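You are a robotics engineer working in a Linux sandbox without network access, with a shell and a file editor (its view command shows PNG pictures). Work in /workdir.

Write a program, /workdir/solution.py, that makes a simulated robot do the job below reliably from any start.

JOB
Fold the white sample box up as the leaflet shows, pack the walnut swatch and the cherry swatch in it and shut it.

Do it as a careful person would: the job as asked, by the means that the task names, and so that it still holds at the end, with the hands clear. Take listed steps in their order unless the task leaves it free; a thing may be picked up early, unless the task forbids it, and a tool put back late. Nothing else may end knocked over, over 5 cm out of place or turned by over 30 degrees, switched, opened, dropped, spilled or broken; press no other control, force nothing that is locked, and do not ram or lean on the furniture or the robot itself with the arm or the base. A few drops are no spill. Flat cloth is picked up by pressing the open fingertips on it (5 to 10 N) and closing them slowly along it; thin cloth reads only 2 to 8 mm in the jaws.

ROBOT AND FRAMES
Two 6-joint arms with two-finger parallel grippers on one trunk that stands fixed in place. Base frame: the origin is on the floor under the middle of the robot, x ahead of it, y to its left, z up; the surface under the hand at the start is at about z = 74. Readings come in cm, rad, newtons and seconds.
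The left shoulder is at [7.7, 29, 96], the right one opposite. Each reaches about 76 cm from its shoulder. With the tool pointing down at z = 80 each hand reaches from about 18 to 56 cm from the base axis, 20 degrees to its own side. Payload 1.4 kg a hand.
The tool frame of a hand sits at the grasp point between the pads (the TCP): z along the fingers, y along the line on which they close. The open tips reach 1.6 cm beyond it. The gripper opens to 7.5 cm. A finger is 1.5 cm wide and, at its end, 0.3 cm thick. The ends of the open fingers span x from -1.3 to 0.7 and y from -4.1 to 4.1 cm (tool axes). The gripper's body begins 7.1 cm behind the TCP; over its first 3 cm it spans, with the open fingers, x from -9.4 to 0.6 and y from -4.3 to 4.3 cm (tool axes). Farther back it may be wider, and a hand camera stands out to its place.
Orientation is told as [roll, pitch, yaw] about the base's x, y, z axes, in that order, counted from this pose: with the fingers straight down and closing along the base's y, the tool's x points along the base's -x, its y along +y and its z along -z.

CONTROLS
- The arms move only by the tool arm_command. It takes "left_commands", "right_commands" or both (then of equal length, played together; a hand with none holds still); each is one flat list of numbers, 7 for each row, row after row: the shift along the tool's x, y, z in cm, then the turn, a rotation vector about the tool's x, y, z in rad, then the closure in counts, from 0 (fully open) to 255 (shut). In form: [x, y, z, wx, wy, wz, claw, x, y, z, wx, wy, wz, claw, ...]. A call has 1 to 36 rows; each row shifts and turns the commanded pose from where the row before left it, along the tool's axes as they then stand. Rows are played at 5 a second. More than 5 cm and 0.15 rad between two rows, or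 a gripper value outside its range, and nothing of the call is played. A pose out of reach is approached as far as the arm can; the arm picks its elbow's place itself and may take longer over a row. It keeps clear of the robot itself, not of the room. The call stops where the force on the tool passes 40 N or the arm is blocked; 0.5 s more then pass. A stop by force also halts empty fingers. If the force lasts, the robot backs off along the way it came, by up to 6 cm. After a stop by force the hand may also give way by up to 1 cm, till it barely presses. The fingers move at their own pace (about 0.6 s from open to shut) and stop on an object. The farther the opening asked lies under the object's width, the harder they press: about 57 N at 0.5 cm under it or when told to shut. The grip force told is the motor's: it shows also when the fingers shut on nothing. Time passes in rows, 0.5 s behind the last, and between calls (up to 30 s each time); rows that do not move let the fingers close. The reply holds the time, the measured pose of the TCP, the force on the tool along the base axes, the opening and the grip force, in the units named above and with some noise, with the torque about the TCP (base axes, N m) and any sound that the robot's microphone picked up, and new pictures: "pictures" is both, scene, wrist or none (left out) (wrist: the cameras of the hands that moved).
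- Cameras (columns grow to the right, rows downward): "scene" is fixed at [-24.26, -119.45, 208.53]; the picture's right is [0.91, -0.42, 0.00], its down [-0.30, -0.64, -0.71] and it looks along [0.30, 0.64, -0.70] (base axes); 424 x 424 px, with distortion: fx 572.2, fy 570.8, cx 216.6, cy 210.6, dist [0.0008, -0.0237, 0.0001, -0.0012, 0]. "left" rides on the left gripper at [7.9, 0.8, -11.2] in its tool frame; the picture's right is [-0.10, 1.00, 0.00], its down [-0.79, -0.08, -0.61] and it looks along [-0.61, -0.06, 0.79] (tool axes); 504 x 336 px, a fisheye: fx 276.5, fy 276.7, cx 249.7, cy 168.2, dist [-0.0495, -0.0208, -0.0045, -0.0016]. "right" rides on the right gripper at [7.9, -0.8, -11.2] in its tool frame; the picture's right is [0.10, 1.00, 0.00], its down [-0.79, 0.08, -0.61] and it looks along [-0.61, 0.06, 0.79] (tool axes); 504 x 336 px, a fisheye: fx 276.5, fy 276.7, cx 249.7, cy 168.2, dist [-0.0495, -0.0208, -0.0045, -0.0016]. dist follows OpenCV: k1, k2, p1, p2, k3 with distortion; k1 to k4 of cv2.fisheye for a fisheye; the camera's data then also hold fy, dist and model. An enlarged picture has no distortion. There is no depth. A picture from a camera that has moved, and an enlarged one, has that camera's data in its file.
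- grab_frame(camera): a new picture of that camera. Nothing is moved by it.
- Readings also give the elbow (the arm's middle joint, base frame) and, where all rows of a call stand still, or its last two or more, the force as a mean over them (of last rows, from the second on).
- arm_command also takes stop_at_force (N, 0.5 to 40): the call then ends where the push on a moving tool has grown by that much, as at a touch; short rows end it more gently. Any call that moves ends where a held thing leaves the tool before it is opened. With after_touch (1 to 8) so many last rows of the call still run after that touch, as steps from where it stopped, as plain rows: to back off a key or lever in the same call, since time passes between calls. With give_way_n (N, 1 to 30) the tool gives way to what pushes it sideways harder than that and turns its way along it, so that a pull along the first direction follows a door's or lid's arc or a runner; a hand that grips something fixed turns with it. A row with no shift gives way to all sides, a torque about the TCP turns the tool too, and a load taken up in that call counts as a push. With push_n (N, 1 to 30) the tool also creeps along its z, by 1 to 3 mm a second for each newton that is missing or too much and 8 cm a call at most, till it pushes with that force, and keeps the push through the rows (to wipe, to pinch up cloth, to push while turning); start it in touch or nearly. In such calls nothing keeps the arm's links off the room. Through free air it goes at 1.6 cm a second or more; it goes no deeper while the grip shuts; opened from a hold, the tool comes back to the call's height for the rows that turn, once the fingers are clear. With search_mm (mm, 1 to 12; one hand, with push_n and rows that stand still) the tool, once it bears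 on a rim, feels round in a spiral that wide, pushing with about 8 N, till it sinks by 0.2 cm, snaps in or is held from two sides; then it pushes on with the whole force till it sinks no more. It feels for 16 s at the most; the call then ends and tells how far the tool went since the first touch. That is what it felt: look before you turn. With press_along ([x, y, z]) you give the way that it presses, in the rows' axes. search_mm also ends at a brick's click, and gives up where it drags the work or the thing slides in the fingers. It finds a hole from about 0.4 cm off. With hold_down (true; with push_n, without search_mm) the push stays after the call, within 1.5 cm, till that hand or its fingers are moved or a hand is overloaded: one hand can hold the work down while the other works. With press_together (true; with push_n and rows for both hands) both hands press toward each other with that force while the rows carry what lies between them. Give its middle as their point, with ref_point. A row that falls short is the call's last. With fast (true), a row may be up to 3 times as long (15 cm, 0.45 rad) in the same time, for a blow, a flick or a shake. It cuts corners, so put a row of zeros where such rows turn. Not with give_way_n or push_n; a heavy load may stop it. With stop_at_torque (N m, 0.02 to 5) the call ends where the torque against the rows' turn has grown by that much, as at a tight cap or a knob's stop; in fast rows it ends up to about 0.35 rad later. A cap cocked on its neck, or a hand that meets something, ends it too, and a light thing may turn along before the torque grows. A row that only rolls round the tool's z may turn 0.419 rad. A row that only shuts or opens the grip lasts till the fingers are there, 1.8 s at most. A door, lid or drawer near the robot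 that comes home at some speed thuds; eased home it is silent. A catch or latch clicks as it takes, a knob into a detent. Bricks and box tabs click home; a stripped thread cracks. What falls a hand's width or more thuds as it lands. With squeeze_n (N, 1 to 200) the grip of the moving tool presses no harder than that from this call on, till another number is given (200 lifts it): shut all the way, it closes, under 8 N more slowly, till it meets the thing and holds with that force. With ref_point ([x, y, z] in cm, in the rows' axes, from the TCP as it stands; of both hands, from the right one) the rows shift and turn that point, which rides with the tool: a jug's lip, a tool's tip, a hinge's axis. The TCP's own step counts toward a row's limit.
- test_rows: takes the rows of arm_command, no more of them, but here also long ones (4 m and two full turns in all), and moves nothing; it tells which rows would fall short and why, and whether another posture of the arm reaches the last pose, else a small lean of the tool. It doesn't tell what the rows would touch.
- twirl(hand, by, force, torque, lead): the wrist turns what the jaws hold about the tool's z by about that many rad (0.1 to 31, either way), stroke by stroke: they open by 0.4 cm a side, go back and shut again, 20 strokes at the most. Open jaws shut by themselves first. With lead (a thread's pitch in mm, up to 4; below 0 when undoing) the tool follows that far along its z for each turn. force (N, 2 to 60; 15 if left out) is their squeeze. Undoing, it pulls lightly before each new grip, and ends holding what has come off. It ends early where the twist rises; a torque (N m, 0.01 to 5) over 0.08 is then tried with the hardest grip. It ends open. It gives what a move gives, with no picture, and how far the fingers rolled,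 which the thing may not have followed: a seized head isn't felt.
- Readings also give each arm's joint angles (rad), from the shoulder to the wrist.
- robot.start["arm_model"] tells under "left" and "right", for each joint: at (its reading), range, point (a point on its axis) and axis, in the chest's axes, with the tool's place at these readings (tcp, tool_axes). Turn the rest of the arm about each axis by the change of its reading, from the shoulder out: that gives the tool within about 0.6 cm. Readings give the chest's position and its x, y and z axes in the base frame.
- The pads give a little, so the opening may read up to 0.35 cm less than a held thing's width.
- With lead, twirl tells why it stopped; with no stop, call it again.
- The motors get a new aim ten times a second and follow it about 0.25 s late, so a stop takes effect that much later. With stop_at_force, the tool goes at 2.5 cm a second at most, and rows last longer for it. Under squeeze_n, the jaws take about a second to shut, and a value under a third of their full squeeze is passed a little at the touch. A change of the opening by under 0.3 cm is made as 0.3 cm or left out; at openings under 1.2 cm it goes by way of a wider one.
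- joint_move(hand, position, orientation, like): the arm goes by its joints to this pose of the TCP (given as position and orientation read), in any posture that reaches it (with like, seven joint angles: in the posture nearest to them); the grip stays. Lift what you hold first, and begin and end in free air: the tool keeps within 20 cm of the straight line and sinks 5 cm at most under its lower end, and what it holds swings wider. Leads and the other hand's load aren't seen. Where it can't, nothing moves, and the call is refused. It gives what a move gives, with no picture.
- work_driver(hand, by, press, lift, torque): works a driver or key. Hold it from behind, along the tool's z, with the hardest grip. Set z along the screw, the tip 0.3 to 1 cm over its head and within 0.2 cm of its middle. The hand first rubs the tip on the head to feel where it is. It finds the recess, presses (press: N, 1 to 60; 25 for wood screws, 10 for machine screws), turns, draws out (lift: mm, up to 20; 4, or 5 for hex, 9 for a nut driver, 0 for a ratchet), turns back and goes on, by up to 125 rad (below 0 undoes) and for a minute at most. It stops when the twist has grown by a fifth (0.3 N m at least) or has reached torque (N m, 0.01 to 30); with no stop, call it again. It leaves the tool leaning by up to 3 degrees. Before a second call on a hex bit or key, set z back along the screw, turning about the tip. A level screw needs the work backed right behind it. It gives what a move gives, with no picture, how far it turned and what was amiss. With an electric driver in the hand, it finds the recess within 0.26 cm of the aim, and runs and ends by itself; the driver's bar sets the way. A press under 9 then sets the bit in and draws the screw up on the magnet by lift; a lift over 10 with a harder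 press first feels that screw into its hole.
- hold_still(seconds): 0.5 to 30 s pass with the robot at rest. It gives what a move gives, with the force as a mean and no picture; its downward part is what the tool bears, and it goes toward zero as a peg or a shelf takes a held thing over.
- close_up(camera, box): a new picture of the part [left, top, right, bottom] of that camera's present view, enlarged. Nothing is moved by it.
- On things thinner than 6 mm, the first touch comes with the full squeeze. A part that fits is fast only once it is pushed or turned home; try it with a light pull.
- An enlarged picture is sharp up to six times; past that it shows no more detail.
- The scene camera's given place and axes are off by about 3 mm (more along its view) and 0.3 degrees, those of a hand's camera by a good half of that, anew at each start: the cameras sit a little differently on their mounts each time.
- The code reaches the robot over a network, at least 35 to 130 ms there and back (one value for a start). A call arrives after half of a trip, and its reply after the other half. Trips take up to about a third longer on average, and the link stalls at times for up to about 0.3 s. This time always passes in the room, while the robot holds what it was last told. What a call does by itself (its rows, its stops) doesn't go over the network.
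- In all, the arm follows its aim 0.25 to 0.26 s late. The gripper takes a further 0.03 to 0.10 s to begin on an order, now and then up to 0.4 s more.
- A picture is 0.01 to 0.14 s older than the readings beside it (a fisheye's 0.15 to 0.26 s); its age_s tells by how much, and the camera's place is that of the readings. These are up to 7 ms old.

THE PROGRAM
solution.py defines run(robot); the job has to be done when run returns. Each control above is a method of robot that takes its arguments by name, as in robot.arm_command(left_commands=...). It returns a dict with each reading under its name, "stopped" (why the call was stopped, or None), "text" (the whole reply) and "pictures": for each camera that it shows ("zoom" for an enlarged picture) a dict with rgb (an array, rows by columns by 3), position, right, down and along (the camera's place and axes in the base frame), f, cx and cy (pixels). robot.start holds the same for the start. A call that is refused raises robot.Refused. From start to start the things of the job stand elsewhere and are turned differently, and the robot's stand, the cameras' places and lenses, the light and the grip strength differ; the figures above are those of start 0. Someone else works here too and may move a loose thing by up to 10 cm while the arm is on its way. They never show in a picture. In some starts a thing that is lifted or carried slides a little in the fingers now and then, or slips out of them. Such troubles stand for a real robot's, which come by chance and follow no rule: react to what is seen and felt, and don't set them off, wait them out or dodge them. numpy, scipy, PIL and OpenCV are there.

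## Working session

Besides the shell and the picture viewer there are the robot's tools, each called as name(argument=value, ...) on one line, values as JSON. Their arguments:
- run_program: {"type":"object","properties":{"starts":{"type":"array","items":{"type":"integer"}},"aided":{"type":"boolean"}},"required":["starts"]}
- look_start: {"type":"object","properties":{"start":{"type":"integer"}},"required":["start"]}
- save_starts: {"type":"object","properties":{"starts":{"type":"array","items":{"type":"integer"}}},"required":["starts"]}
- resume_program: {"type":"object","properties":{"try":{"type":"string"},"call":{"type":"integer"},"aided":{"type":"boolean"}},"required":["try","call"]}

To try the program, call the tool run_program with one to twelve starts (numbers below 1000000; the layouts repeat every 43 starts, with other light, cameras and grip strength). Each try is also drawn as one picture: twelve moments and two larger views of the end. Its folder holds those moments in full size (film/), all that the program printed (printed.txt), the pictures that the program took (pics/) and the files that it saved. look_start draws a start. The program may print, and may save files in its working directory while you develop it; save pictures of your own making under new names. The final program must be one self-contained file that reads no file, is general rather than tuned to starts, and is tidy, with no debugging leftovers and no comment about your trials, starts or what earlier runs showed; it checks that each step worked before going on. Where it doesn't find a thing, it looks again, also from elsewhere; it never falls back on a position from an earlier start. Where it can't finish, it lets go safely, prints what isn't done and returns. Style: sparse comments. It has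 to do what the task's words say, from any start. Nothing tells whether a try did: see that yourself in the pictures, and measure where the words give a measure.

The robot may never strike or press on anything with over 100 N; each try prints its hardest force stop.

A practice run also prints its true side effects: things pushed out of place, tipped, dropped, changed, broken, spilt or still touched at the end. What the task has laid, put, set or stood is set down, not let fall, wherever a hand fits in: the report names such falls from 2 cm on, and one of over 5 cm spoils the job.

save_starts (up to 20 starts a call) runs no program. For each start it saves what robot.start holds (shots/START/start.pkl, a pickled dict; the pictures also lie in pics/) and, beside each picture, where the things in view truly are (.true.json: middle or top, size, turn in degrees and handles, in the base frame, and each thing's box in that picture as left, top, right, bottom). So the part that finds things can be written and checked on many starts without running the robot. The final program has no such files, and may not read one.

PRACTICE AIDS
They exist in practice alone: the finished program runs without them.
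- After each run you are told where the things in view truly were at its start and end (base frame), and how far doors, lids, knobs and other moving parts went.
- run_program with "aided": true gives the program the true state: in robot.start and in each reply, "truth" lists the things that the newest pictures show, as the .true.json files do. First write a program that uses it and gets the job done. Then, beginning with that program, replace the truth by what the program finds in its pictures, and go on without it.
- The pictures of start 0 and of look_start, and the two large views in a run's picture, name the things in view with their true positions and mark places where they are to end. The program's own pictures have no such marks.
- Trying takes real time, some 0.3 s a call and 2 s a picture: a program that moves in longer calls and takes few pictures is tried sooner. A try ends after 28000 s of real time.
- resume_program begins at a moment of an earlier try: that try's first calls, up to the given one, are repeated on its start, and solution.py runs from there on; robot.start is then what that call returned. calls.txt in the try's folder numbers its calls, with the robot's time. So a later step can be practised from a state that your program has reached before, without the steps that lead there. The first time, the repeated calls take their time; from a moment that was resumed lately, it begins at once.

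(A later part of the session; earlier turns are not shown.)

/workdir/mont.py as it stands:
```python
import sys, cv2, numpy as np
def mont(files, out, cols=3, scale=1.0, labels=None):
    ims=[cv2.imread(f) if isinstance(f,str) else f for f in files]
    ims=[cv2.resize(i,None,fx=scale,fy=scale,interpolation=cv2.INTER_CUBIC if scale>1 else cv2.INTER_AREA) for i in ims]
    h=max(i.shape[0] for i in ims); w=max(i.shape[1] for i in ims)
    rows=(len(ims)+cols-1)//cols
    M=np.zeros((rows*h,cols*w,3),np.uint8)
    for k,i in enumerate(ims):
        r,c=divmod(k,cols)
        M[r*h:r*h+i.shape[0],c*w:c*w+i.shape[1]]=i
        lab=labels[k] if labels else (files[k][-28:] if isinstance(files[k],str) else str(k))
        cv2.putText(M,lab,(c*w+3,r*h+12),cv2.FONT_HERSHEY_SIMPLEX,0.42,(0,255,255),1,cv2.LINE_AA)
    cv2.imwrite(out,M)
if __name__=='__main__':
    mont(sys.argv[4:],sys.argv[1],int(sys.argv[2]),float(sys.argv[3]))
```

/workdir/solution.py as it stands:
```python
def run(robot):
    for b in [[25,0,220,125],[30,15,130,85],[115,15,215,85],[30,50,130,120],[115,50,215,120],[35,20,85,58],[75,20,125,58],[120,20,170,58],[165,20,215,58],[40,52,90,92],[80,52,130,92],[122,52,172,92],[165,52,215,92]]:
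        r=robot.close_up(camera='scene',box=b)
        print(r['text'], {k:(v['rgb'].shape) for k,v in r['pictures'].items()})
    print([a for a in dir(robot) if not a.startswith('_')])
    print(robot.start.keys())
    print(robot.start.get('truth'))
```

```bash
cd /workdir
mkdir -p dev; cat > dev/base0.py <<'E'
import numpy as np, cv2, pickle
from scipy.spatial.transform import Rotation as Rot
np.set_printoptions(precision=2, suppress=True, linewidth=160)
DOWN = np.diag([-1.0, 1.0, -1.0])
def rv(v): return Rot.from_rotvec(np.asarray(v, float)).as_matrix()
def rvec(R): return Rot.from_matrix(R).as_rotvec()
def Rz(a): return rv([0, 0, a])
def rpy(o): return Rot.from_euler('xyz', o).as_matrix() @ DOWN
def torpy(R): return Rot.from_matrix(R @ DOWN).as_euler('xyz')
rad = np.radians
class Bot:
    def __init__(s, robot):
        s.r = robot; s.last = robot.start
        s.cmd = {h: s.pose(h) for h in ('left', 'right')}
        s.claw = {'left': 0, 'right': 0}
    def pose(s, h):
        return np.array(s.last[h + '_position'], float), rpy(s.last[h + '_orientation'])
    def rows(s, h, pts, step=2.5, turn=0.12):
        p, R = s.cmd[h]; out = []
        for q, Q in pts:
            q = np.asarray(q, float); w = rvec(R.T @ Q)
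            n = max(1, int(np.ceil(max(np.linalg.norm(q - p) / step, np.linalg.norm(w) / turn))))
            d = (q - p) / n
            for i in range(n):
                out.append([*(R.T @ d), *(w / n), s.claw[h]]); R = R @ rv(w / n)
            p, R = q, Q
        s.cmd[h] = (p, R)
        return out
    def go(s, h, pts, step=2.5, turn=0.12, wait=0, **kw):
        rows = s.rows(h, pts, step, turn) + [[0] * 6 + [s.claw[h]]] * wait
        for i in range(0, len(rows), 36):
            s.last = s.r.arm_command(**{h + '_commands': [float(x) for r in rows[i:i + 36] for x in r]}, **kw)
            if s.last['stopped']: print('STOP', s.last['stopped'])
        return s.last
    def show(s, h, tag=''):
        p, R = s.pose(h); q, Q = s.cmd[h]
        print(tag, h, 't', s.last['time_s'], 'p', p, 'err', p - q, 'rot', np.degrees(rvec(R @ Q.T)), 'F', s.last[h + '_wrist_force'], 'w', s.last[h + '_gripper_width'], 'q', np.array(s.last[h + '_joint angles']))
def truth(rep):
    return {t['name'].replace('white sample box ', ''): t for t in rep.get('truth', [])}
def angles(rep):
    return {n: t['now'] for n, t in truth(rep).items() if 'now' in t and abs(t['now']) > 0.4}
E
cat > dev/e1.py <<'E'
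def run(robot):
    b = Bot(robot); T = truth(robot.start); box = T['white sample box']
    c = np.array(box['centre']); B = Rz(rad(box['yaw']))
    log=[]
    def at(u, v, z): return c + B @ [u, v, z - 0.1]
    b.go('right', [(at(0, -45, 22), DOWN)]); b.show('right')
    for i in range(3):
        b.go('right', [b.cmd['right']]); b.show('right')
    print(b.last['text'])
    for k,(u,v,z,pitch) in enumerate([(4,-10,24,0.5),(4,5,24,0.5),(4,22,24,0.5)]):
        b.go('left', [(at(u, v, z), B @ rv([0, pitch, 0]) @ DOWN)], wait=2, pictures='wrist'); b.show('left')
        log.append(b.last)
        for bx in ([100,0,400,200],[100,60,400,260]):
            log.append(robot.close_up(camera='left', box=bx))
    for z in [20,15,10,8]:
        b.go('left', [(at(0, 0, z), B @ DOWN)]); b.show('left')
    b.claw['left']=255
    b.go('left', [b.cmd['left']], wait=3, pictures='both'); b.show('left'); log.append(b.last)
    for z in [4,3,2.5,2,1.5,1,0.5,0,-0.5,-1,-0.5,0,0.5,1,1.5,2,2.5,3,4]:
        b.go('left', [(at(0, 0, z), B @ DOWN)], wait=2); b.show('left', z)
    pickle.dump(log, open('log.pkl', 'wb'))
E
cat dev/base0.py dev/e1.py > solution.py
```

```text
(no output)
```

run_program(starts=[8], aided=true)

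```text
start 8: the program ran to its end; ended at 43 s after 37 calls; force stops 1, the hardest at 41 N; side effects: none; picture: runs/004_start8/film.png
truly, at the start (base frame, cm): white sample box middle [37.5, -1.7, 74.1], turned -7.0 degrees; walnut swatch middle [33.0, -30.0, 74.8], turned -140.0 degrees; white sample box inside top [37.5, -1.5, 74.3], turned -7.0 degrees; cherry swatch middle [59.9, -26.9, 74.8], turned 103.0 degrees; white sample box lid flap middle [40.9, 28.2, 74.1], turned to 0.0 degrees (shut 90.0, open 0.0); white sample box inner wall middle [35.6, -17.4, 74.1], turned to 0.0 degrees (shut 90.0, open 0.0); white sample box wall top middle [35.9, -14.8, 74.1], turned to -0.0 degrees (shut 90.0, open 0.0); white sample box front wall middle [36.3, -12.1, 74.1], turned to -0.0 degrees (shut 90.0, open 0.0); white sample box left lid wing middle [28.9, 20.3, 74.1], turned to 0.0 degrees (shut 90.0, open 0.0); white sample box left front ear middle [24.3, -11.0, 74.1], turned to -0.0 degrees (shut 90.0, open 0.0); white sample box lid middle [39.8, 18.7, 74.1], turned to 0.0 degrees (shut 90.0, open 0.0); white sample box right front ear middle [48.2, -13.7, 74.1], turned to -0.0 degrees (shut 90.0, open 0.0); white sample box left side middle [25.5, -0.3, 74.1], turned to 0.0 degrees (shut 90.0, open 0.0); white sample box left back ear middle [26.8, 10.1, 74.1], turned to 0.0 degrees (shut 90.0, open 0.0); white sample box right lid wing middle [50.8, 17.7, 74.1], turned to 0.0 degrees (shut 90.0, open 0.0); white sample box right side middle [49.4, -3.1, 74.1], turned to 0.0 degrees (shut 90.0, open 0.0)
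truly, at the end (base frame, cm): white sample box middle [37.5, -1.7, 74.2], turned -7.0 degrees; walnut swatch middle [33.0, -30.0, 74.8], turned -140.0 degrees; white sample box inside top [37.6, -1.6, 74.3], turned -7.0 degrees; cherry swatch middle [59.9, -26.9, 74.8], turned 103.0 degrees; white sample box lid middle [40.0, 18.6, 74.1], turned to 0.0 degrees (shut 90.0, open 0.0); white sample box left lid wing middle [29.1, 20.3, 74.2], turned to 0.4 degrees (shut 90.0, open 0.0); white sample box lid flap middle [41.1, 28.1, 74.2], turned to 0.2 degrees (shut 90.0, open 0.0); white sample box back wall middle [38.8, 8.7, 74.2], turned to -0.0 degrees (shut 90.0, open 0.0); white sample box left back ear middle [26.9, 10.1, 74.2], turned to 0.0 degrees (shut 90.0, open 0.0); white sample box right lid wing middle [50.9, 17.7, 74.2], turned to 0.0 degrees (shut 90.0, open 0.0); white sample box right back ear middle [50.7, 7.2, 74.2], turned to -0.0 degrees (shut 90.0, open 0.0); white sample box left side middle [25.6, -0.3, 74.2], turned to 0.0 degrees (shut 90.0, open 0.0); white sample box right side middle [49.5, -3.2, 74.2], turned to 0.0 degrees (shut 90.0, open 0.0); white sample box front wall middle [36.3, -12.2, 74.2], turned to 0.0 degrees (shut 90.0, open 0.0); white sample box left front ear middle [24.3, -11.0, 74.2], turned to 0.0 degrees (shut 90.0, open 0.0); white sample box wall top middle [36.0, -14.9, 74.1], turned to 0.0 degrees (shut 90.0, open 0.0)
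truly, parts that move: white sample box lid flap turns from 90 (shut) to 0 (open) degrees: 0 at the start, 0 to 0.2 on the way, 0.2 at the end; white sample box inner wall turns from 90 (shut) to 0 (open) degrees: 0 at the start, 0 to 0 on the way, 0 at the end; white sample box wall top turns from 90 (shut) to 0 (open) degrees: -0 at the start, -0 to -0 on the way, 0 at the end; white sample box front wall turns from 90 (shut) to 0 (open) degrees: -0 at the start, -0 to -0 on the way, 0 at the end; white sample box left lid wing turns from 90 (shut) to 0 (open) degrees: 0 at the start, 0 to 0.4 on the way, 0.4 at the end; white sample box left front ear turns from 90 (shut) to 0 (open) degrees: -0 at the start, -0 to -0 on the way, 0 at the end; white sample box lid turns from 90 (shut) to 0 (open) degrees: 0 at the start, 0 to 0.1 on the way, 0 at the end; white sample box right front ear turns from 90 (shut) to 0 (open) degrees: -0 at the start, -0 to -0 on the way, -0 at the end
0 q [0.37 0.47 0.   2.21 0.22 1.66 0.29]
1.5 left t 25.7 p [35.81 18.79 75.69] err [-1.69 20.49  0.19] rot [ -0.42 -14.52   3.6 ] F [-7.7, 1.2, 24.4] w 0.0 q [0.37 0.48 0.   2.21 0.22 1.66 0.29]
1 left t 26.9 p [35.85 18.81 75.65] err [-1.65 20.51  0.65] rot [ -0.49 -13.82   3.41] F [-8.2, 1.9, 29.5] w 0.0 q [0.36 0.48 0.   2.2  0.23 1.65 0.29]
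0.5 left t 28.1 p [35.83 18.86 75.52] err [-1.67 20.56  1.02] rot [ -0.62 -13.41   3.39] F [-9.4, 1.3, 32.5] w 0.0 q [0.36 0.49 0.   2.19 0.24 1.65 0.29]
0 left t 29.3 p [35.69 18.89 75.31] err [-1.81 20.59  1.31] rot [ -0.4  -12.68   3.24] F [-11.2, 0.9, 35.9] w 0.0 q [0.36 0.5  0.   2.19 0.25 1.65 0.29]
STOP stopped in row 2 (left hand): the force on the tool passed its limit at 41 N (the readings are from after the stop); the commanded pose is now the measured one
-0.5 left t 30.3 p [35.21 18.95 75.86] err [-2.29 20.65  2.36] rot [ -0.19 -10.92   3.06] F [-1.3, 0.2, 2.2] w 0.0 q [0.36 0.49 0.   2.17 0.3  1.64 0.28]
-1 left t 31.5 p [35.35 18.91 75.79] err [-2.15 20.61  2.79] rot [ -0.22 -11.26   3.06] F [-3.0, 0.0, 10.3] w 0.0 q [0.36 0.5  0.   2.17 0.29 1.64 0.28]
-0.5 left t 32.7 p [35.36 18.93 75.82] err [-2.14 20.63  2.32] rot [ -0.22 -11.26   3.06] F [-2.4, 0.1, 6.6] w 0.0 q [0.36 0.49 0.   2.17 0.29 1.64 0.28]
0 left t 33.9 p [35.33 18.9  75.87] err [-2.17 20.6   1.87] rot [ -0.17 -11.32   3.07] F [-0.5, -1.1, 4.0] w 0.0 q [0.36 0.49 0.   2.17 0.29 1.64 0.28]
0.5 left t 35.1 p [35.32 18.91 75.92] err [-2.18 20.61  1.42] rot [ -0.29 -11.31   3.06] F [1.5, -0.6, -0.4] w 0.0 q [0.36 0.49 0.   2.17 0.3  1.64 0.28]
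1 left t 36.4 p [35.44 18.85 76.47] err [-2.06 20.55  1.47] rot [ -0.58 -11.98   3.04] F [-0.2, -1.6, -1.2] w 0.0 q [0.36 0.47 0.   2.17 0.3  1.64 0.28]
1.5 left t 37.6 p [35.37 18.85 76.93] err [-2.13 20.55  1.43] rot [ -0.59 -12.09   3.04] F [0.1, -0.3, -0.7] w 0.0 q [0.36 0.45 0.   2.18 0.31 1.64 0.28]
2 left t 38.8 p [35.26 18.89 77.49] err [-2.24 20.59  1.49] rot [ -0.6  -12.2    3.04] F [1.2, 0.1, -1.5] w 0.0 q [0.36 0.43 0.   2.18 0.33 1.64 0.28]
2.5 left t 40.0 p [35.1  18.91 78.08] err [-2.4  20.61  1.58] rot [ -0.6  -12.15   3.04] F [0.6, -0.2, -1.0] w 0.0 q [0.36 0.41 0.   2.18 0.35 1.64 0.29]
3 left t 41.2 p [34.91 18.96 78.46] err [-2.59 20.66  1.46] rot [ -0.47 -11.93   2.94] F [1.8, 0.1, -0.8] w 0.0 q [0.36 0.4  0.   2.18 0.37 1.64 0.29]
4 left t 42.5 p [34.58 18.97 79.31] err [-2.92 20.67  1.31] rot [ -0.43 -11.59   3.05] F [0.7, 0.2, -0.5] w 0.0 q [0.36 0.37 0.   2.18 0.41 1.64 0.29]
```

```bash
cd /workdir; head -42 runs/004_start8/printed.txt | cut -c1-330; ls runs/004_start8 runs/004_start8/pics
```

```text
 right t 2.6 p [ 31.75 -45.99  96.05] err [-0.27  0.37  0.05] rot [ 0.11  0.11 -0.11] F [-2.1, 2.1, -1.5] w 7.51 q [-0.49  0.27  0.    1.59  1.28  1.57 -0.49]
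 right t 3.4 p [ 31.77 -46.01  96.06] err [-0.25  0.35  0.06] rot [ 0.11  0.11 -0.11] F [-1.9, 0.6, -0.8] w 7.51 q [-0.49  0.27  0.    1.59  1.28  1.57 -0.48]
 right t 4.2 p [ 31.77 -46.01  96.06] err [-0.25  0.35  0.06] rot [ 0.11  0.11 -0.11] F [-1.0, 0.7, -0.5] w 7.51 q [-0.49  0.27  0.    1.59  1.28  1.57 -0.48]
 right t 5.1 p [ 31.78 -46.01  96.06] err [-0.24  0.35  0.06] rot [ 0.11  0.11 -0.11] F [-1.6, 0.7, -1.2] w 7.51 q [-0.49  0.27  0.    1.59  1.28  1.57 -0.48]
time_s: 5.1
left_position: [30.07, 39.84, 94.92]
left_orientation: [0.009, 0.003, 0.003]
left_wrist_force: [0.5, 1.0, 0.5]
left_mean force: [-0.04, -0.43, 0.22]
left_moment: [0.0, 0.0, 0.01]
left_gripper_width: 7.51
left_grip_force: 0.1
left_joint angles: [-0.328, 0.119, 0.0, 1.822, 1.201, 1.58, -0.323]
left_elbow: [10.91, 31.69, 122.19]
right_position: [31.78, -46.01, 96.06]
right_orientation: [0.002, 0.002, -0.002]
right_wrist_force: [-1.6, 0.7, -1.2]
right_mean force: [-1.14, 0.73, -0.51]
right_moment: [-0.02, 0.01, -0.01]
right_gripper_width: 7.51
right_grip_force: 0.2
right_joint angles: [-0.489, 0.269, 0.0, 1.595, 1.279, 1.571, -0.485]
right_elbow: [13.99, -34.19, 121.4]
right joints allow a turn about the tool's z of: [2.618, -1.571]
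chest position: [-0.01, 0.0, 96.0]
chest axes: [[1.0, 0.0, 0.0], [0.0, 1.0, 0.0], [0.0, 0.0, 1.0]]
 left t 7.7 p [34.6  17.43 96.21] err [-5.65 29.54 -1.79] rot [ -0.85 -16.84   3.94] F [-1.8, 0.2, -1.6] w 7.51 q [0.35 0.51 0.   1.31 1.52 1.52 0.29]
 left t 10.2 p [35.   32.23 95.98] err [-7.08 29.45 -2.02] rot [ -0.9  -15.51   4.42] F [0.2, -0.6, 0.1] w 7.51 q [-0.05  0.45  0.    1.41  1.5   1.6  -0.09]
 left t 11.8 p [35.42 40.74 96.67] err [-8.73 21.09 -1.33] rot [ -0.8  -16.84   4.28] F [0.0, 0.4, -0.2] w 7.51 q [-0.27  0.5   0.    1.3   1.53  1.64 -0.3 ]
 left t 14.7 p [31.86 19.18 90.92] err [-5.64 20.88 -3.08] rot [ -0.81 -15.98   3.74] F [1.9, -0.3, 0.5] w 7.51 q [ 0.41 -0.01  0.    2.11  0.78  1.68  0.34]
 left t 15.7 p [33.08 18.78 86.69] err [-4.42 20.48 -2.31] rot [ -1.18 -16.75   4.03] F [0.4, -0.4, 1.5] w 7.51 q [0.4  0.08 0.   2.19 0.59 1.67 0.34]
 left t 16.7 p [34.48 18.83 81.93] err [-3.02 20.53 -2.07] rot [ -1.08 -17.05   4.11] F [0.0, -0.2, 0.6] w 7.51 q [0.39 0.23 0.   2.24 0.39 1.67 0.32]
 left t 17.6 p [35.01 18.71 79.97] err [-2.49 20.41 -2.03] rot [ -0.89 -16.78   4.08] F [-0.4, -0.1, 0.5] w 7.51 q [0.38 0.3  0.   2.24 0.32 1.67 0.32]
 left t 19.4 p [35.01 18.75 79.93] err [-2.49 20.45 -2.07] rot [ -0.77 -16.67   4.09] F [0.2, 0.0, 0.8] w 0.0 q [0.38 0.3  0.   2.24 0.32 1.68 0.32]
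4 left t 20.8 p [35.71 18.77 75.84] err [-1.79 20.47 -2.16] rot [ -0.48 -16.01   4.18] F [-1.7, 0.2, 1.6] w 0.0 q [0.37 0.46 0.   2.24 0.18 1.67 0.31]
3 left t 22.0 p [35.74 18.78 75.78] err [-1.76 20.48 -1.22] rot [ -0.41 -15.44   3.9 ] F [-4.9, 0.7, 11.9] w 0.0 q [0.37 0.46 0.   2.23 0.2  1.67 0.3 ]
2.5 left t 23.2 p [35.77 18.81 75.74] err [-1.73 20.51 -0.76] rot [ -0.57 -15.02   3.65] F [-6.8, 0.2, 15.8] w 0.0 q [0.37 0.47 0.   2.22 0.21 1.66 0.3 ]
2 left t 24.5 p [35.8  18.79 75.72] err [-1.7  20.49 -0.28] rot [ -0.43 -14.63   3.6 ] F [-6.1, 0.5, 20.4] w 0.0 q [0.37 0.47 0.   2.21 0.22 1.66 0.29]
1.5 left t 25.7 p [35.81 18.79 75.69] err [-1.69 20.49  0.19] rot [ -0.42 -14.52   3.6 ] F [-7.7, 1.2, 24.4] w 0.0 q [0.37 0.48 0.   2.21 0.22 1.66 0.29]
1 left t 26.9 p [35.85 18.81 75.65] err [-1.65 20.51  0.65] rot [ -0.49 -13.82   3.41] F [-8.2, 1.9, 29.5] w 0.0 q [0.36 0.48 0.   2.2  0.23 1.65 0.29]
0.5 left t 28.1 p [35.83 18.86 75.52] err [-1.67 20.56  1.02] rot [ -0.62 -13.41   3.39] F [-9.4, 1.3, 32.5] w 0.0 q [0.36 0.49 0.   2.19 0.24 1.65 0.29]
0 left t 29.3 p [35.69 18.89 75.31] err [-1.81 20.59  1.31] rot [ -0.4  -12.68   3.24] F [-11.2, 0.9, 35.9] w 0.0 q [0.36 0.5  0.   2.19 0.25 1.65 0.29]
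runs/004_start8:
calls.txt
film
film.png
log.pkl
pics
printed.txt
solution.py

runs/004_start8/pics:
000_left.json
000_left.png
000_right.json
000_right.png
000_scene.json
000_scene.png
006_left.json
006_left.png
007_zoom.json
007_zoom.png
008_zoom.json
008_zoom.png
009_left.json
009_left.png
011_zoom.json
011_zoom.png
012_zoom.json
012_zoom.png
013_left.json
013_left.png
014_zoom.json
014_zoom.png
015_zoom.json
015_zoom.png
021_left.json
021_left.png
021_scene.json
021_scene.png
```

```bash
cd /workdir; python3 - <<'E'
import pickle
L=pickle.load(open('runs/004_start8/log.pkl','rb'))
print(L[0]['text'][:700]); print(L[0].keys())
print({k:v for k,v in L[1]['pictures']['zoom'].items() if k!='rgb'}, L[1].keys())
E
python3 mont.py view/a.png 3 1.2 runs/004_start8/pics/{006_left,007_zoom,008_zoom,009_left,021_left,021_scene}.png
```

```text
time_s: 7.7
left_position: [34.6, 17.43, 96.21]
left_orientation: [0.011, 0.206, -0.049]
left_wrist_force: [-1.8, 0.2, -1.6]
left_moment: [0.0, -0.05, -0.01]
left_gripper_width: 7.51
left_grip_force: 0.0
left_joint angles: [0.347, 0.508, 0.0, 1.311, 1.522, 1.52, 0.291]
left_elbow: [19.98, 24.99, 119.09]
left hand out of reach, approached as far as the arm can: row 10 (row 10: joint 4 at its end (1 is at the shoulder); short by 1.1 cm and 0.017 rad)
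right_position: [31.78, -46.03, 96.06]
right_orientation: [0.002, 0.002, -0.002]
right_wrist_force: [-1.0, 0.7, -0.1]
right_moment: [0.0, 0.03, -0.03]
right_gripper_width: 7.51
right_grip_force: 0.1
right_joint angles: [-0.489, 0.269, 0.0, 1.595, 
dict_keys(['stopped', 'text', 'time_s', 'left_position', 'left_orientation', 'left_wrist_force', 'left_moment', 'left_gripper_width', 'left_grip_force', 'left_joint angles', 'left_elbow', 'left hand out of reach, approached as far as the arm can', 'right_position', 'right_orientation', 'right_wrist_force', 'right_moment', 'right_gripper_width', 'right_grip_force', 'right_joint angles', 'right_elbow', "left joints allow a turn about the tool's z of", 'chest position', 'chest axes', 'truth', 'pictures'])
{'position': array([ 29.22,  18.36, 108.8 ]), 'right': array([ 0.148 ,  0.9889, -0.0101]), 'down': array([ 0.8902, -0.1287,  0.437 ]), 'along': array([ 0.4308, -0.0737, -0.8994]), 'f': 327.5, 'cx': 251.0, 'cy': 371.6, 'age_s': 0.197} dict_keys(['stopped', 'text', '1.18 times; it has an f, cx and cy of its own', 'truth', 'pictures'])
```

View /workdir/view/a.png

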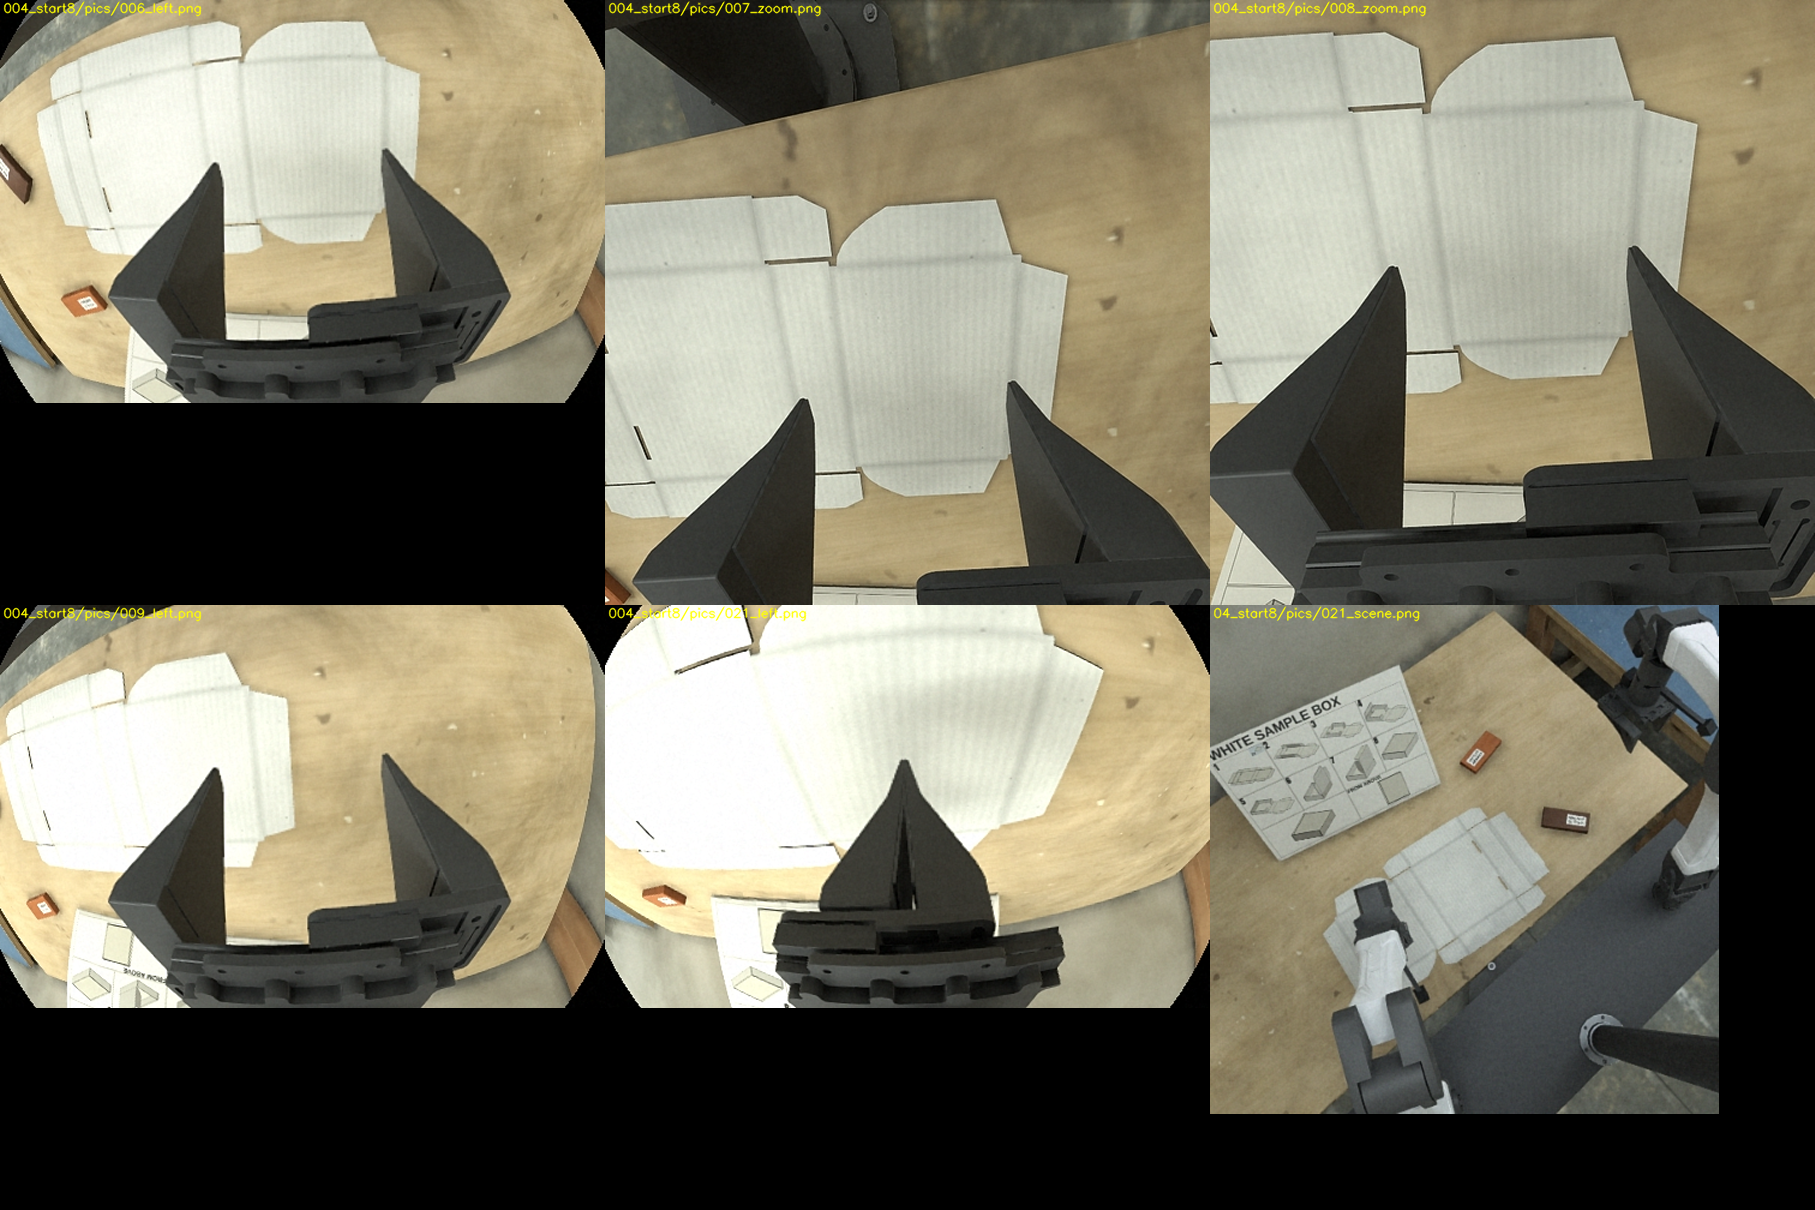

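```bash
cd /workdir; cat > dev/kin.py <<'E'
class Arm:
    """Kinematics of one arm, from the start's arm model."""
    def __init__(s, start, hand):
        m = start['arm_model'][hand]
        keep = [i for i, a in enumerate(m['axis']) if np.linalg.norm(a) > 0.5]
        C = np.array(start['chest axes'], float).T
        o = np.array(start['chest position'], float)
        s.keep = keep
        s.at = np.array(m['at'])[keep]
        s.lim = np.array(m['range'])[keep]
        s.point = np.array(m['point'])[keep] @ C.T + o
        s.axis = np.array(m['axis'])[keep] @ C.T
        s.axis /= np.linalg.norm(s.axis, axis=1)[:, None]
        s.tcp = C @ m['tcp'] + o
        U, _, V = np.linalg.svd(C @ np.array(m['tool_axes']).T)
        s.R = U @ V
        s.K = [np.array([[0, -a[2], a[1]], [a[2], 0, -a[0]], [-a[1], a[0], 0]]) for a in s.axis]
        s.K2 = [k @ k for k in s.K]

    def fk(s, q):
        R, t = np.eye(3), np.zeros(3)
        pts, axes = np.empty((6, 3)), np.empty((6, 3))
        for i, d in enumerate(q - s.at):
            pts[i], axes[i] = R @ s.point[i] + t, R @ s.axis[i]
            R = R @ (np.eye(3) + np.sin(d) * s.K[i] + (1 - np.cos(d)) * s.K2[i])
            t = pts[i] - R @ s.point[i]
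        return R @ s.tcp + t, R @ s.R, pts, axes

    def ik(s, p, R, q=None):
        q = (s.at if q is None else q).copy()
        for _ in range(40):
            a, A, pts, axes = s.fk(q)
            e = np.r_[p - a, 20 * rvec(R @ A.T)]
            if e @ e < 1e-4:
                return q
            J = np.vstack([np.cross(axes, a - pts).T, 20 * axes.T])
            d = np.linalg.solve(J.T @ J + 0.3 * np.eye(6), J.T @ e)
            q += d * min(1, 0.5 / np.abs(d).max())
        return None

    def margin(s, q):
        return -1.0 if q is None else float(min((q - s.lim[:, 0]).min(), (s.lim[:, 1] - q).min()))
E
cat > /tmp/t.py <<'E'
exec(open('dev/base0.py').read()); exec(open('dev/kin.py').read())
st=pickle.load(open('shots/8/start.pkl','rb'))
A={h:Arm(st,h) for h in ('left','right')}
L=pickle.load(open('runs/004_start8/log.pkl','rb'))
for r in L:
    if 'left_position' in r:
        q=np.array(r['left_joint angles'])[A['left'].keep]
        p,R,pts,_=A['left'].fk(q); print(p-r['left_position'],np.degrees(rvec(R@rpy(r['left_orientation']).T)))
print(pts)
a=A['right']
for x in (22,28,35,42,50,57):
  for y in (-15,0,15):
    s=f'{x} {y}: '
    for name,f in [('pitch',lambda t:rv([0,t,0])),('roll',lambda t:rv([t,0,0])),('yaw',Rz)]:
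        ok=[]
        for sg in (-1,1):
            q=None;last=None
            for t in range(0,181,5):
                q=a.ik(np.array([x,y,76.]),f(rad(sg*t))@DOWN,q)
                if a.margin(q)<0.03:break
                last=sg*t
            ok.append(last)
        s+=f'{name} {ok} '
    print(s)
E
python3 /tmp/t.py
```

```text
[-0.   -0.01  0.02] [-0.09 -0.02 -0.04]
[-0.03  0.02  0.01] [-0.08 -0.06 -0.  ]
[-0.01 -0.03 -0.02] [-0.13  0.05  0.08]
[0.02 0.   0.03] [ 0.02 -0.13 -0.07]
[[  5.99  30.    91.91]
 [  7.84  29.25  96.  ]
 [ 15.2   26.29 121.18]
 [ 32.56  19.32 104.27]
 [ 37.96  17.16  98.22]
 [ 35.44  18.56  93.76]]
22 -15: pitch [-85, 65] roll [-60, 90] yaw [-80, 165] 
22 0: pitch [-85, 50] roll [-35, 70] yaw [-60, 180] 
22 15: pitch [-85, 20] roll [-10, 75] yaw [-50, 180] 
28 -15: pitch [-65, 50] roll [-55, 85] yaw [-90, 155] 
28 0: pitch [-85, 40] roll [-30, 75] yaw [-65, 175] 
28 15: pitch [-90, 5] roll [0, 80] yaw [-55, 20] 
35 -15: pitch [-65, 35] roll [-50, 85] yaw [-95, 150] 
35 0: pitch [-80, 25] roll [-25, 80] yaw [-75, 165] 
35 15: pitch [None, None] roll [None, None] yaw [None, None] 
42 -15: pitch [-70, 20] roll [-40, 85] yaw [-95, 140] 
42 0: pitch [-80, 5] roll [-10, 85] yaw [-80, 160] 
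42 15: pitch [None, None] roll [None, None] yaw [None, None] 
50 -15: pitch [-75, 5] roll [-15, 85] yaw [-100, 135] 
50 0: pitch [None, None] roll [None, None] yaw [None, None] 
50 15: pitch [None, None] roll [None, None] yaw [None, None] 
57 -15: pitch [None, None] roll [None, None] yaw [None, None] 
57 0: pitch [None, None] roll [None, None] yaw [None, None] 
57 15: pitch [None, None] roll [None, None] yaw [None, None] 
```

```bash
cd /workdir; cat > dev/cam.py <<'E'
def project(pic, P):
    """Pixels of base-frame points, and their depth."""
    M = np.array([pic['right'], pic['down'], pic['along']], float)
    q = (np.asarray(P, float) - pic['position']) @ M.T
    depth = q[..., 2]
    if pic.get('model') == 'fisheye':
        r = np.hypot(q[..., 0], q[..., 1]) + 1e-9
        t = np.arctan2(r, depth)
        k = pic['dist']
        t2 = np.minimum(t, 1.3) ** 2
        g = t * (1 + t2 * (k[0] + t2 * (k[1] + t2 * (k[2] + t2 * k[3])))) / r
        x, y = q[..., 0] * g, q[..., 1] * g
    else:
        z = np.maximum(depth, 1e-3)
        x, y = q[..., 0] / z, q[..., 1] / z
        if 'dist' in pic:
            k = pic['dist']
            r2 = np.minimum(x * x + y * y, 1.0)
            g = 1 + r2 * (k[0] + r2 * (k[1] + r2 * k[4]))
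            x, y = (x * g + 2 * k[2] * x * y + k[3] * (r2 + 2 * x * x),
                    y * g + k[2] * (r2 + 2 * y * y) + 2 * k[3] * x * y)
    return np.stack([pic['f'] * x + pic['cx'], pic.get('fy', pic['f']) * y + pic['cy']], -1), depth
E
cat > /tmp/t.py <<'E'
exec(open('dev/base0.py').read()); exec(open('dev/cam.py').read())
from mont import mont
ims=[]
for s in range(40):
    st=pickle.load(open(f'shots/{s}/start.pkl','rb')); pic=st['pictures']['scene']
    X,Y=np.meshgrid(np.arange(90,0,-0.45),np.arange(60,-50,-0.45),indexing='ij')
    uv,_=project(pic,np.stack([X,Y,X*0+74.2],-1))
    im=cv2.remap(pic['rgb'][...,::-1].copy(),uv[...,0].astype('f'),uv[...,1].astype('f'),cv2.INTER_LINEAR)
    for x in (20,40,60): cv2.line(im,(0,int((90-x)/.45)),(12,int((90-x)/.45)),(0,0,255))
    cv2.line(im,(133,0),(133,200),(0,0,255))
    ims.append(im)
    if s<40: print(s,pic['position'],pic['f'],end=' | ')
mont(ims,'view/a.png',8,1.0)
E
PYTHONPATH=. python3 /tmp/t.py
```

```text
Traceback (most recent call last):
  File "/tmp/t.py", line 1, in <module>
    exec(open('dev/base0.py').read()); exec(open('dev/cam.py').read())
    ~~~~^^^^^^^^^^^^^^^^^^^^^^^^^^^^^
  File "<string>", line 1, in <module>
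ModuleNotFoundError: No module named 'cv2'
```

View /workdir/view/a.png

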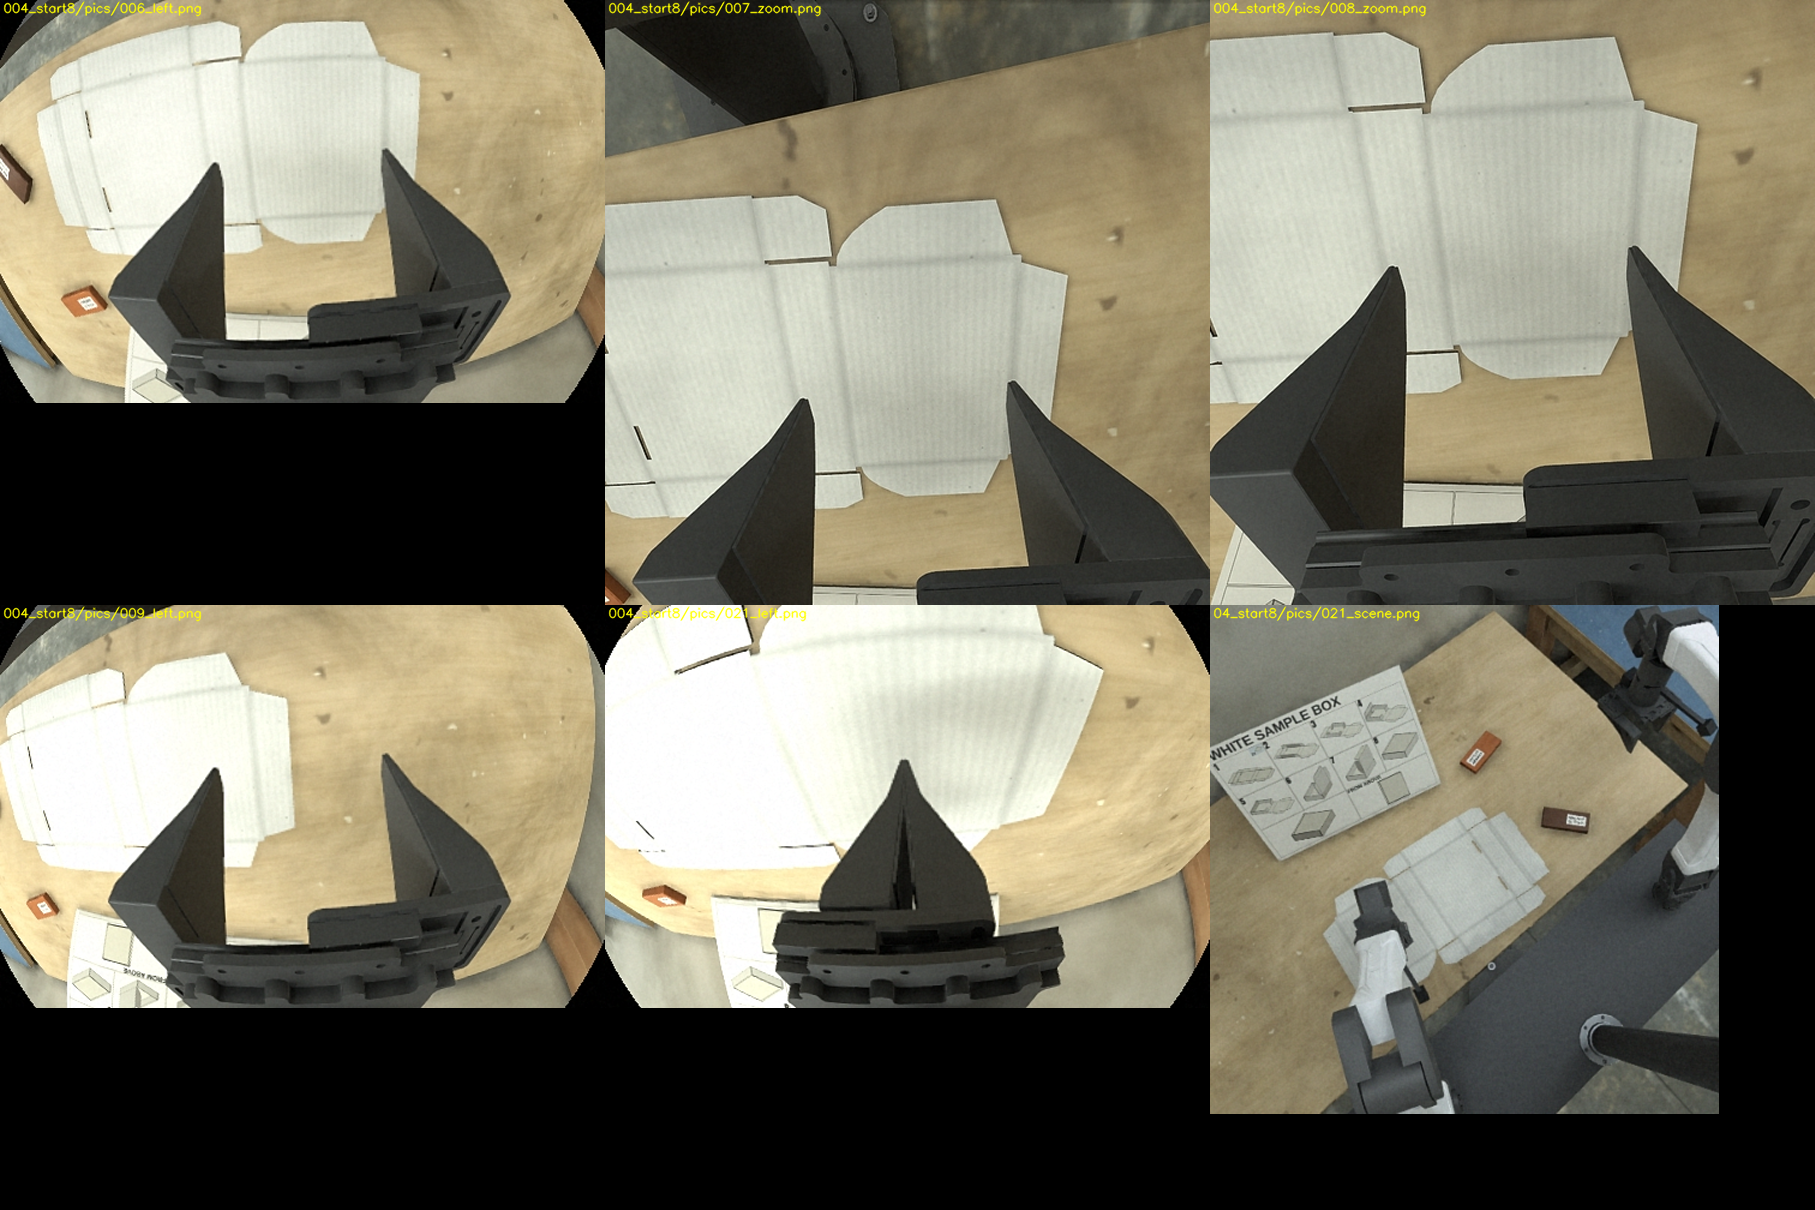

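```bash
cd /workdir; python3 - < /tmp/t.py | cut -c1-900
```

```text
0 [ -24.26 -119.45  208.53] 572.2 | 1 [ -21.99 -149.9   226.82] 572.2 | 2 [  4.34  70.88 139.1 ] 355.9 | 3 [ 35.25 -72.49 156.23] 572.2 | 4 [  6.09   2.59 177.45] 406.7 | 5 [ 13.97  79.77 155.58] 458.6 | 6 [ 13.52  87.57 189.54] 558.5 | 7 [-33.5   44.34 187.19] 572.2 | 8 [ 15.47  15.42 179.11] 394.3 | 9 [ 27.11  58.11 150.09] 439.1 | 10 [ -2.35  71.22 138.73] 391.1 | 11 [ 22.68  72.54 155.18] 424.4 | 12 [ 20.67  77.25 141.5 ] 373.8 | 13 [-11.27 -39.59 163.15] 556.7 | 14 [ 12.96 -94.97 151.82] 572.2 | 15 [ 21.95 -58.8  164.77] 395.5 | 16 [  6.65   3.04 180.64] 359.6 | 17 [  3.75  79.74 139.51] 368.7 | 18 [ -4.19  89.56 182.75] 531.6 | 19 [ -2.4   -1.99 210.16] 572.2 | 20 [ 18.49  77.87 149.13] 413.3 | 21 [ 15.65 -20.33 176.83] 473.4 | 22 [ 15.03  70.83 139.75] 365.9 | 23 [  0.43  92.99 182.04] 561.7 | 24 [  9.01 -48.17 167.56] 566.4 | 25 [  1.67  -1.02 148.66] 223.2 | 26 [ 19.66 -58.33 16
```

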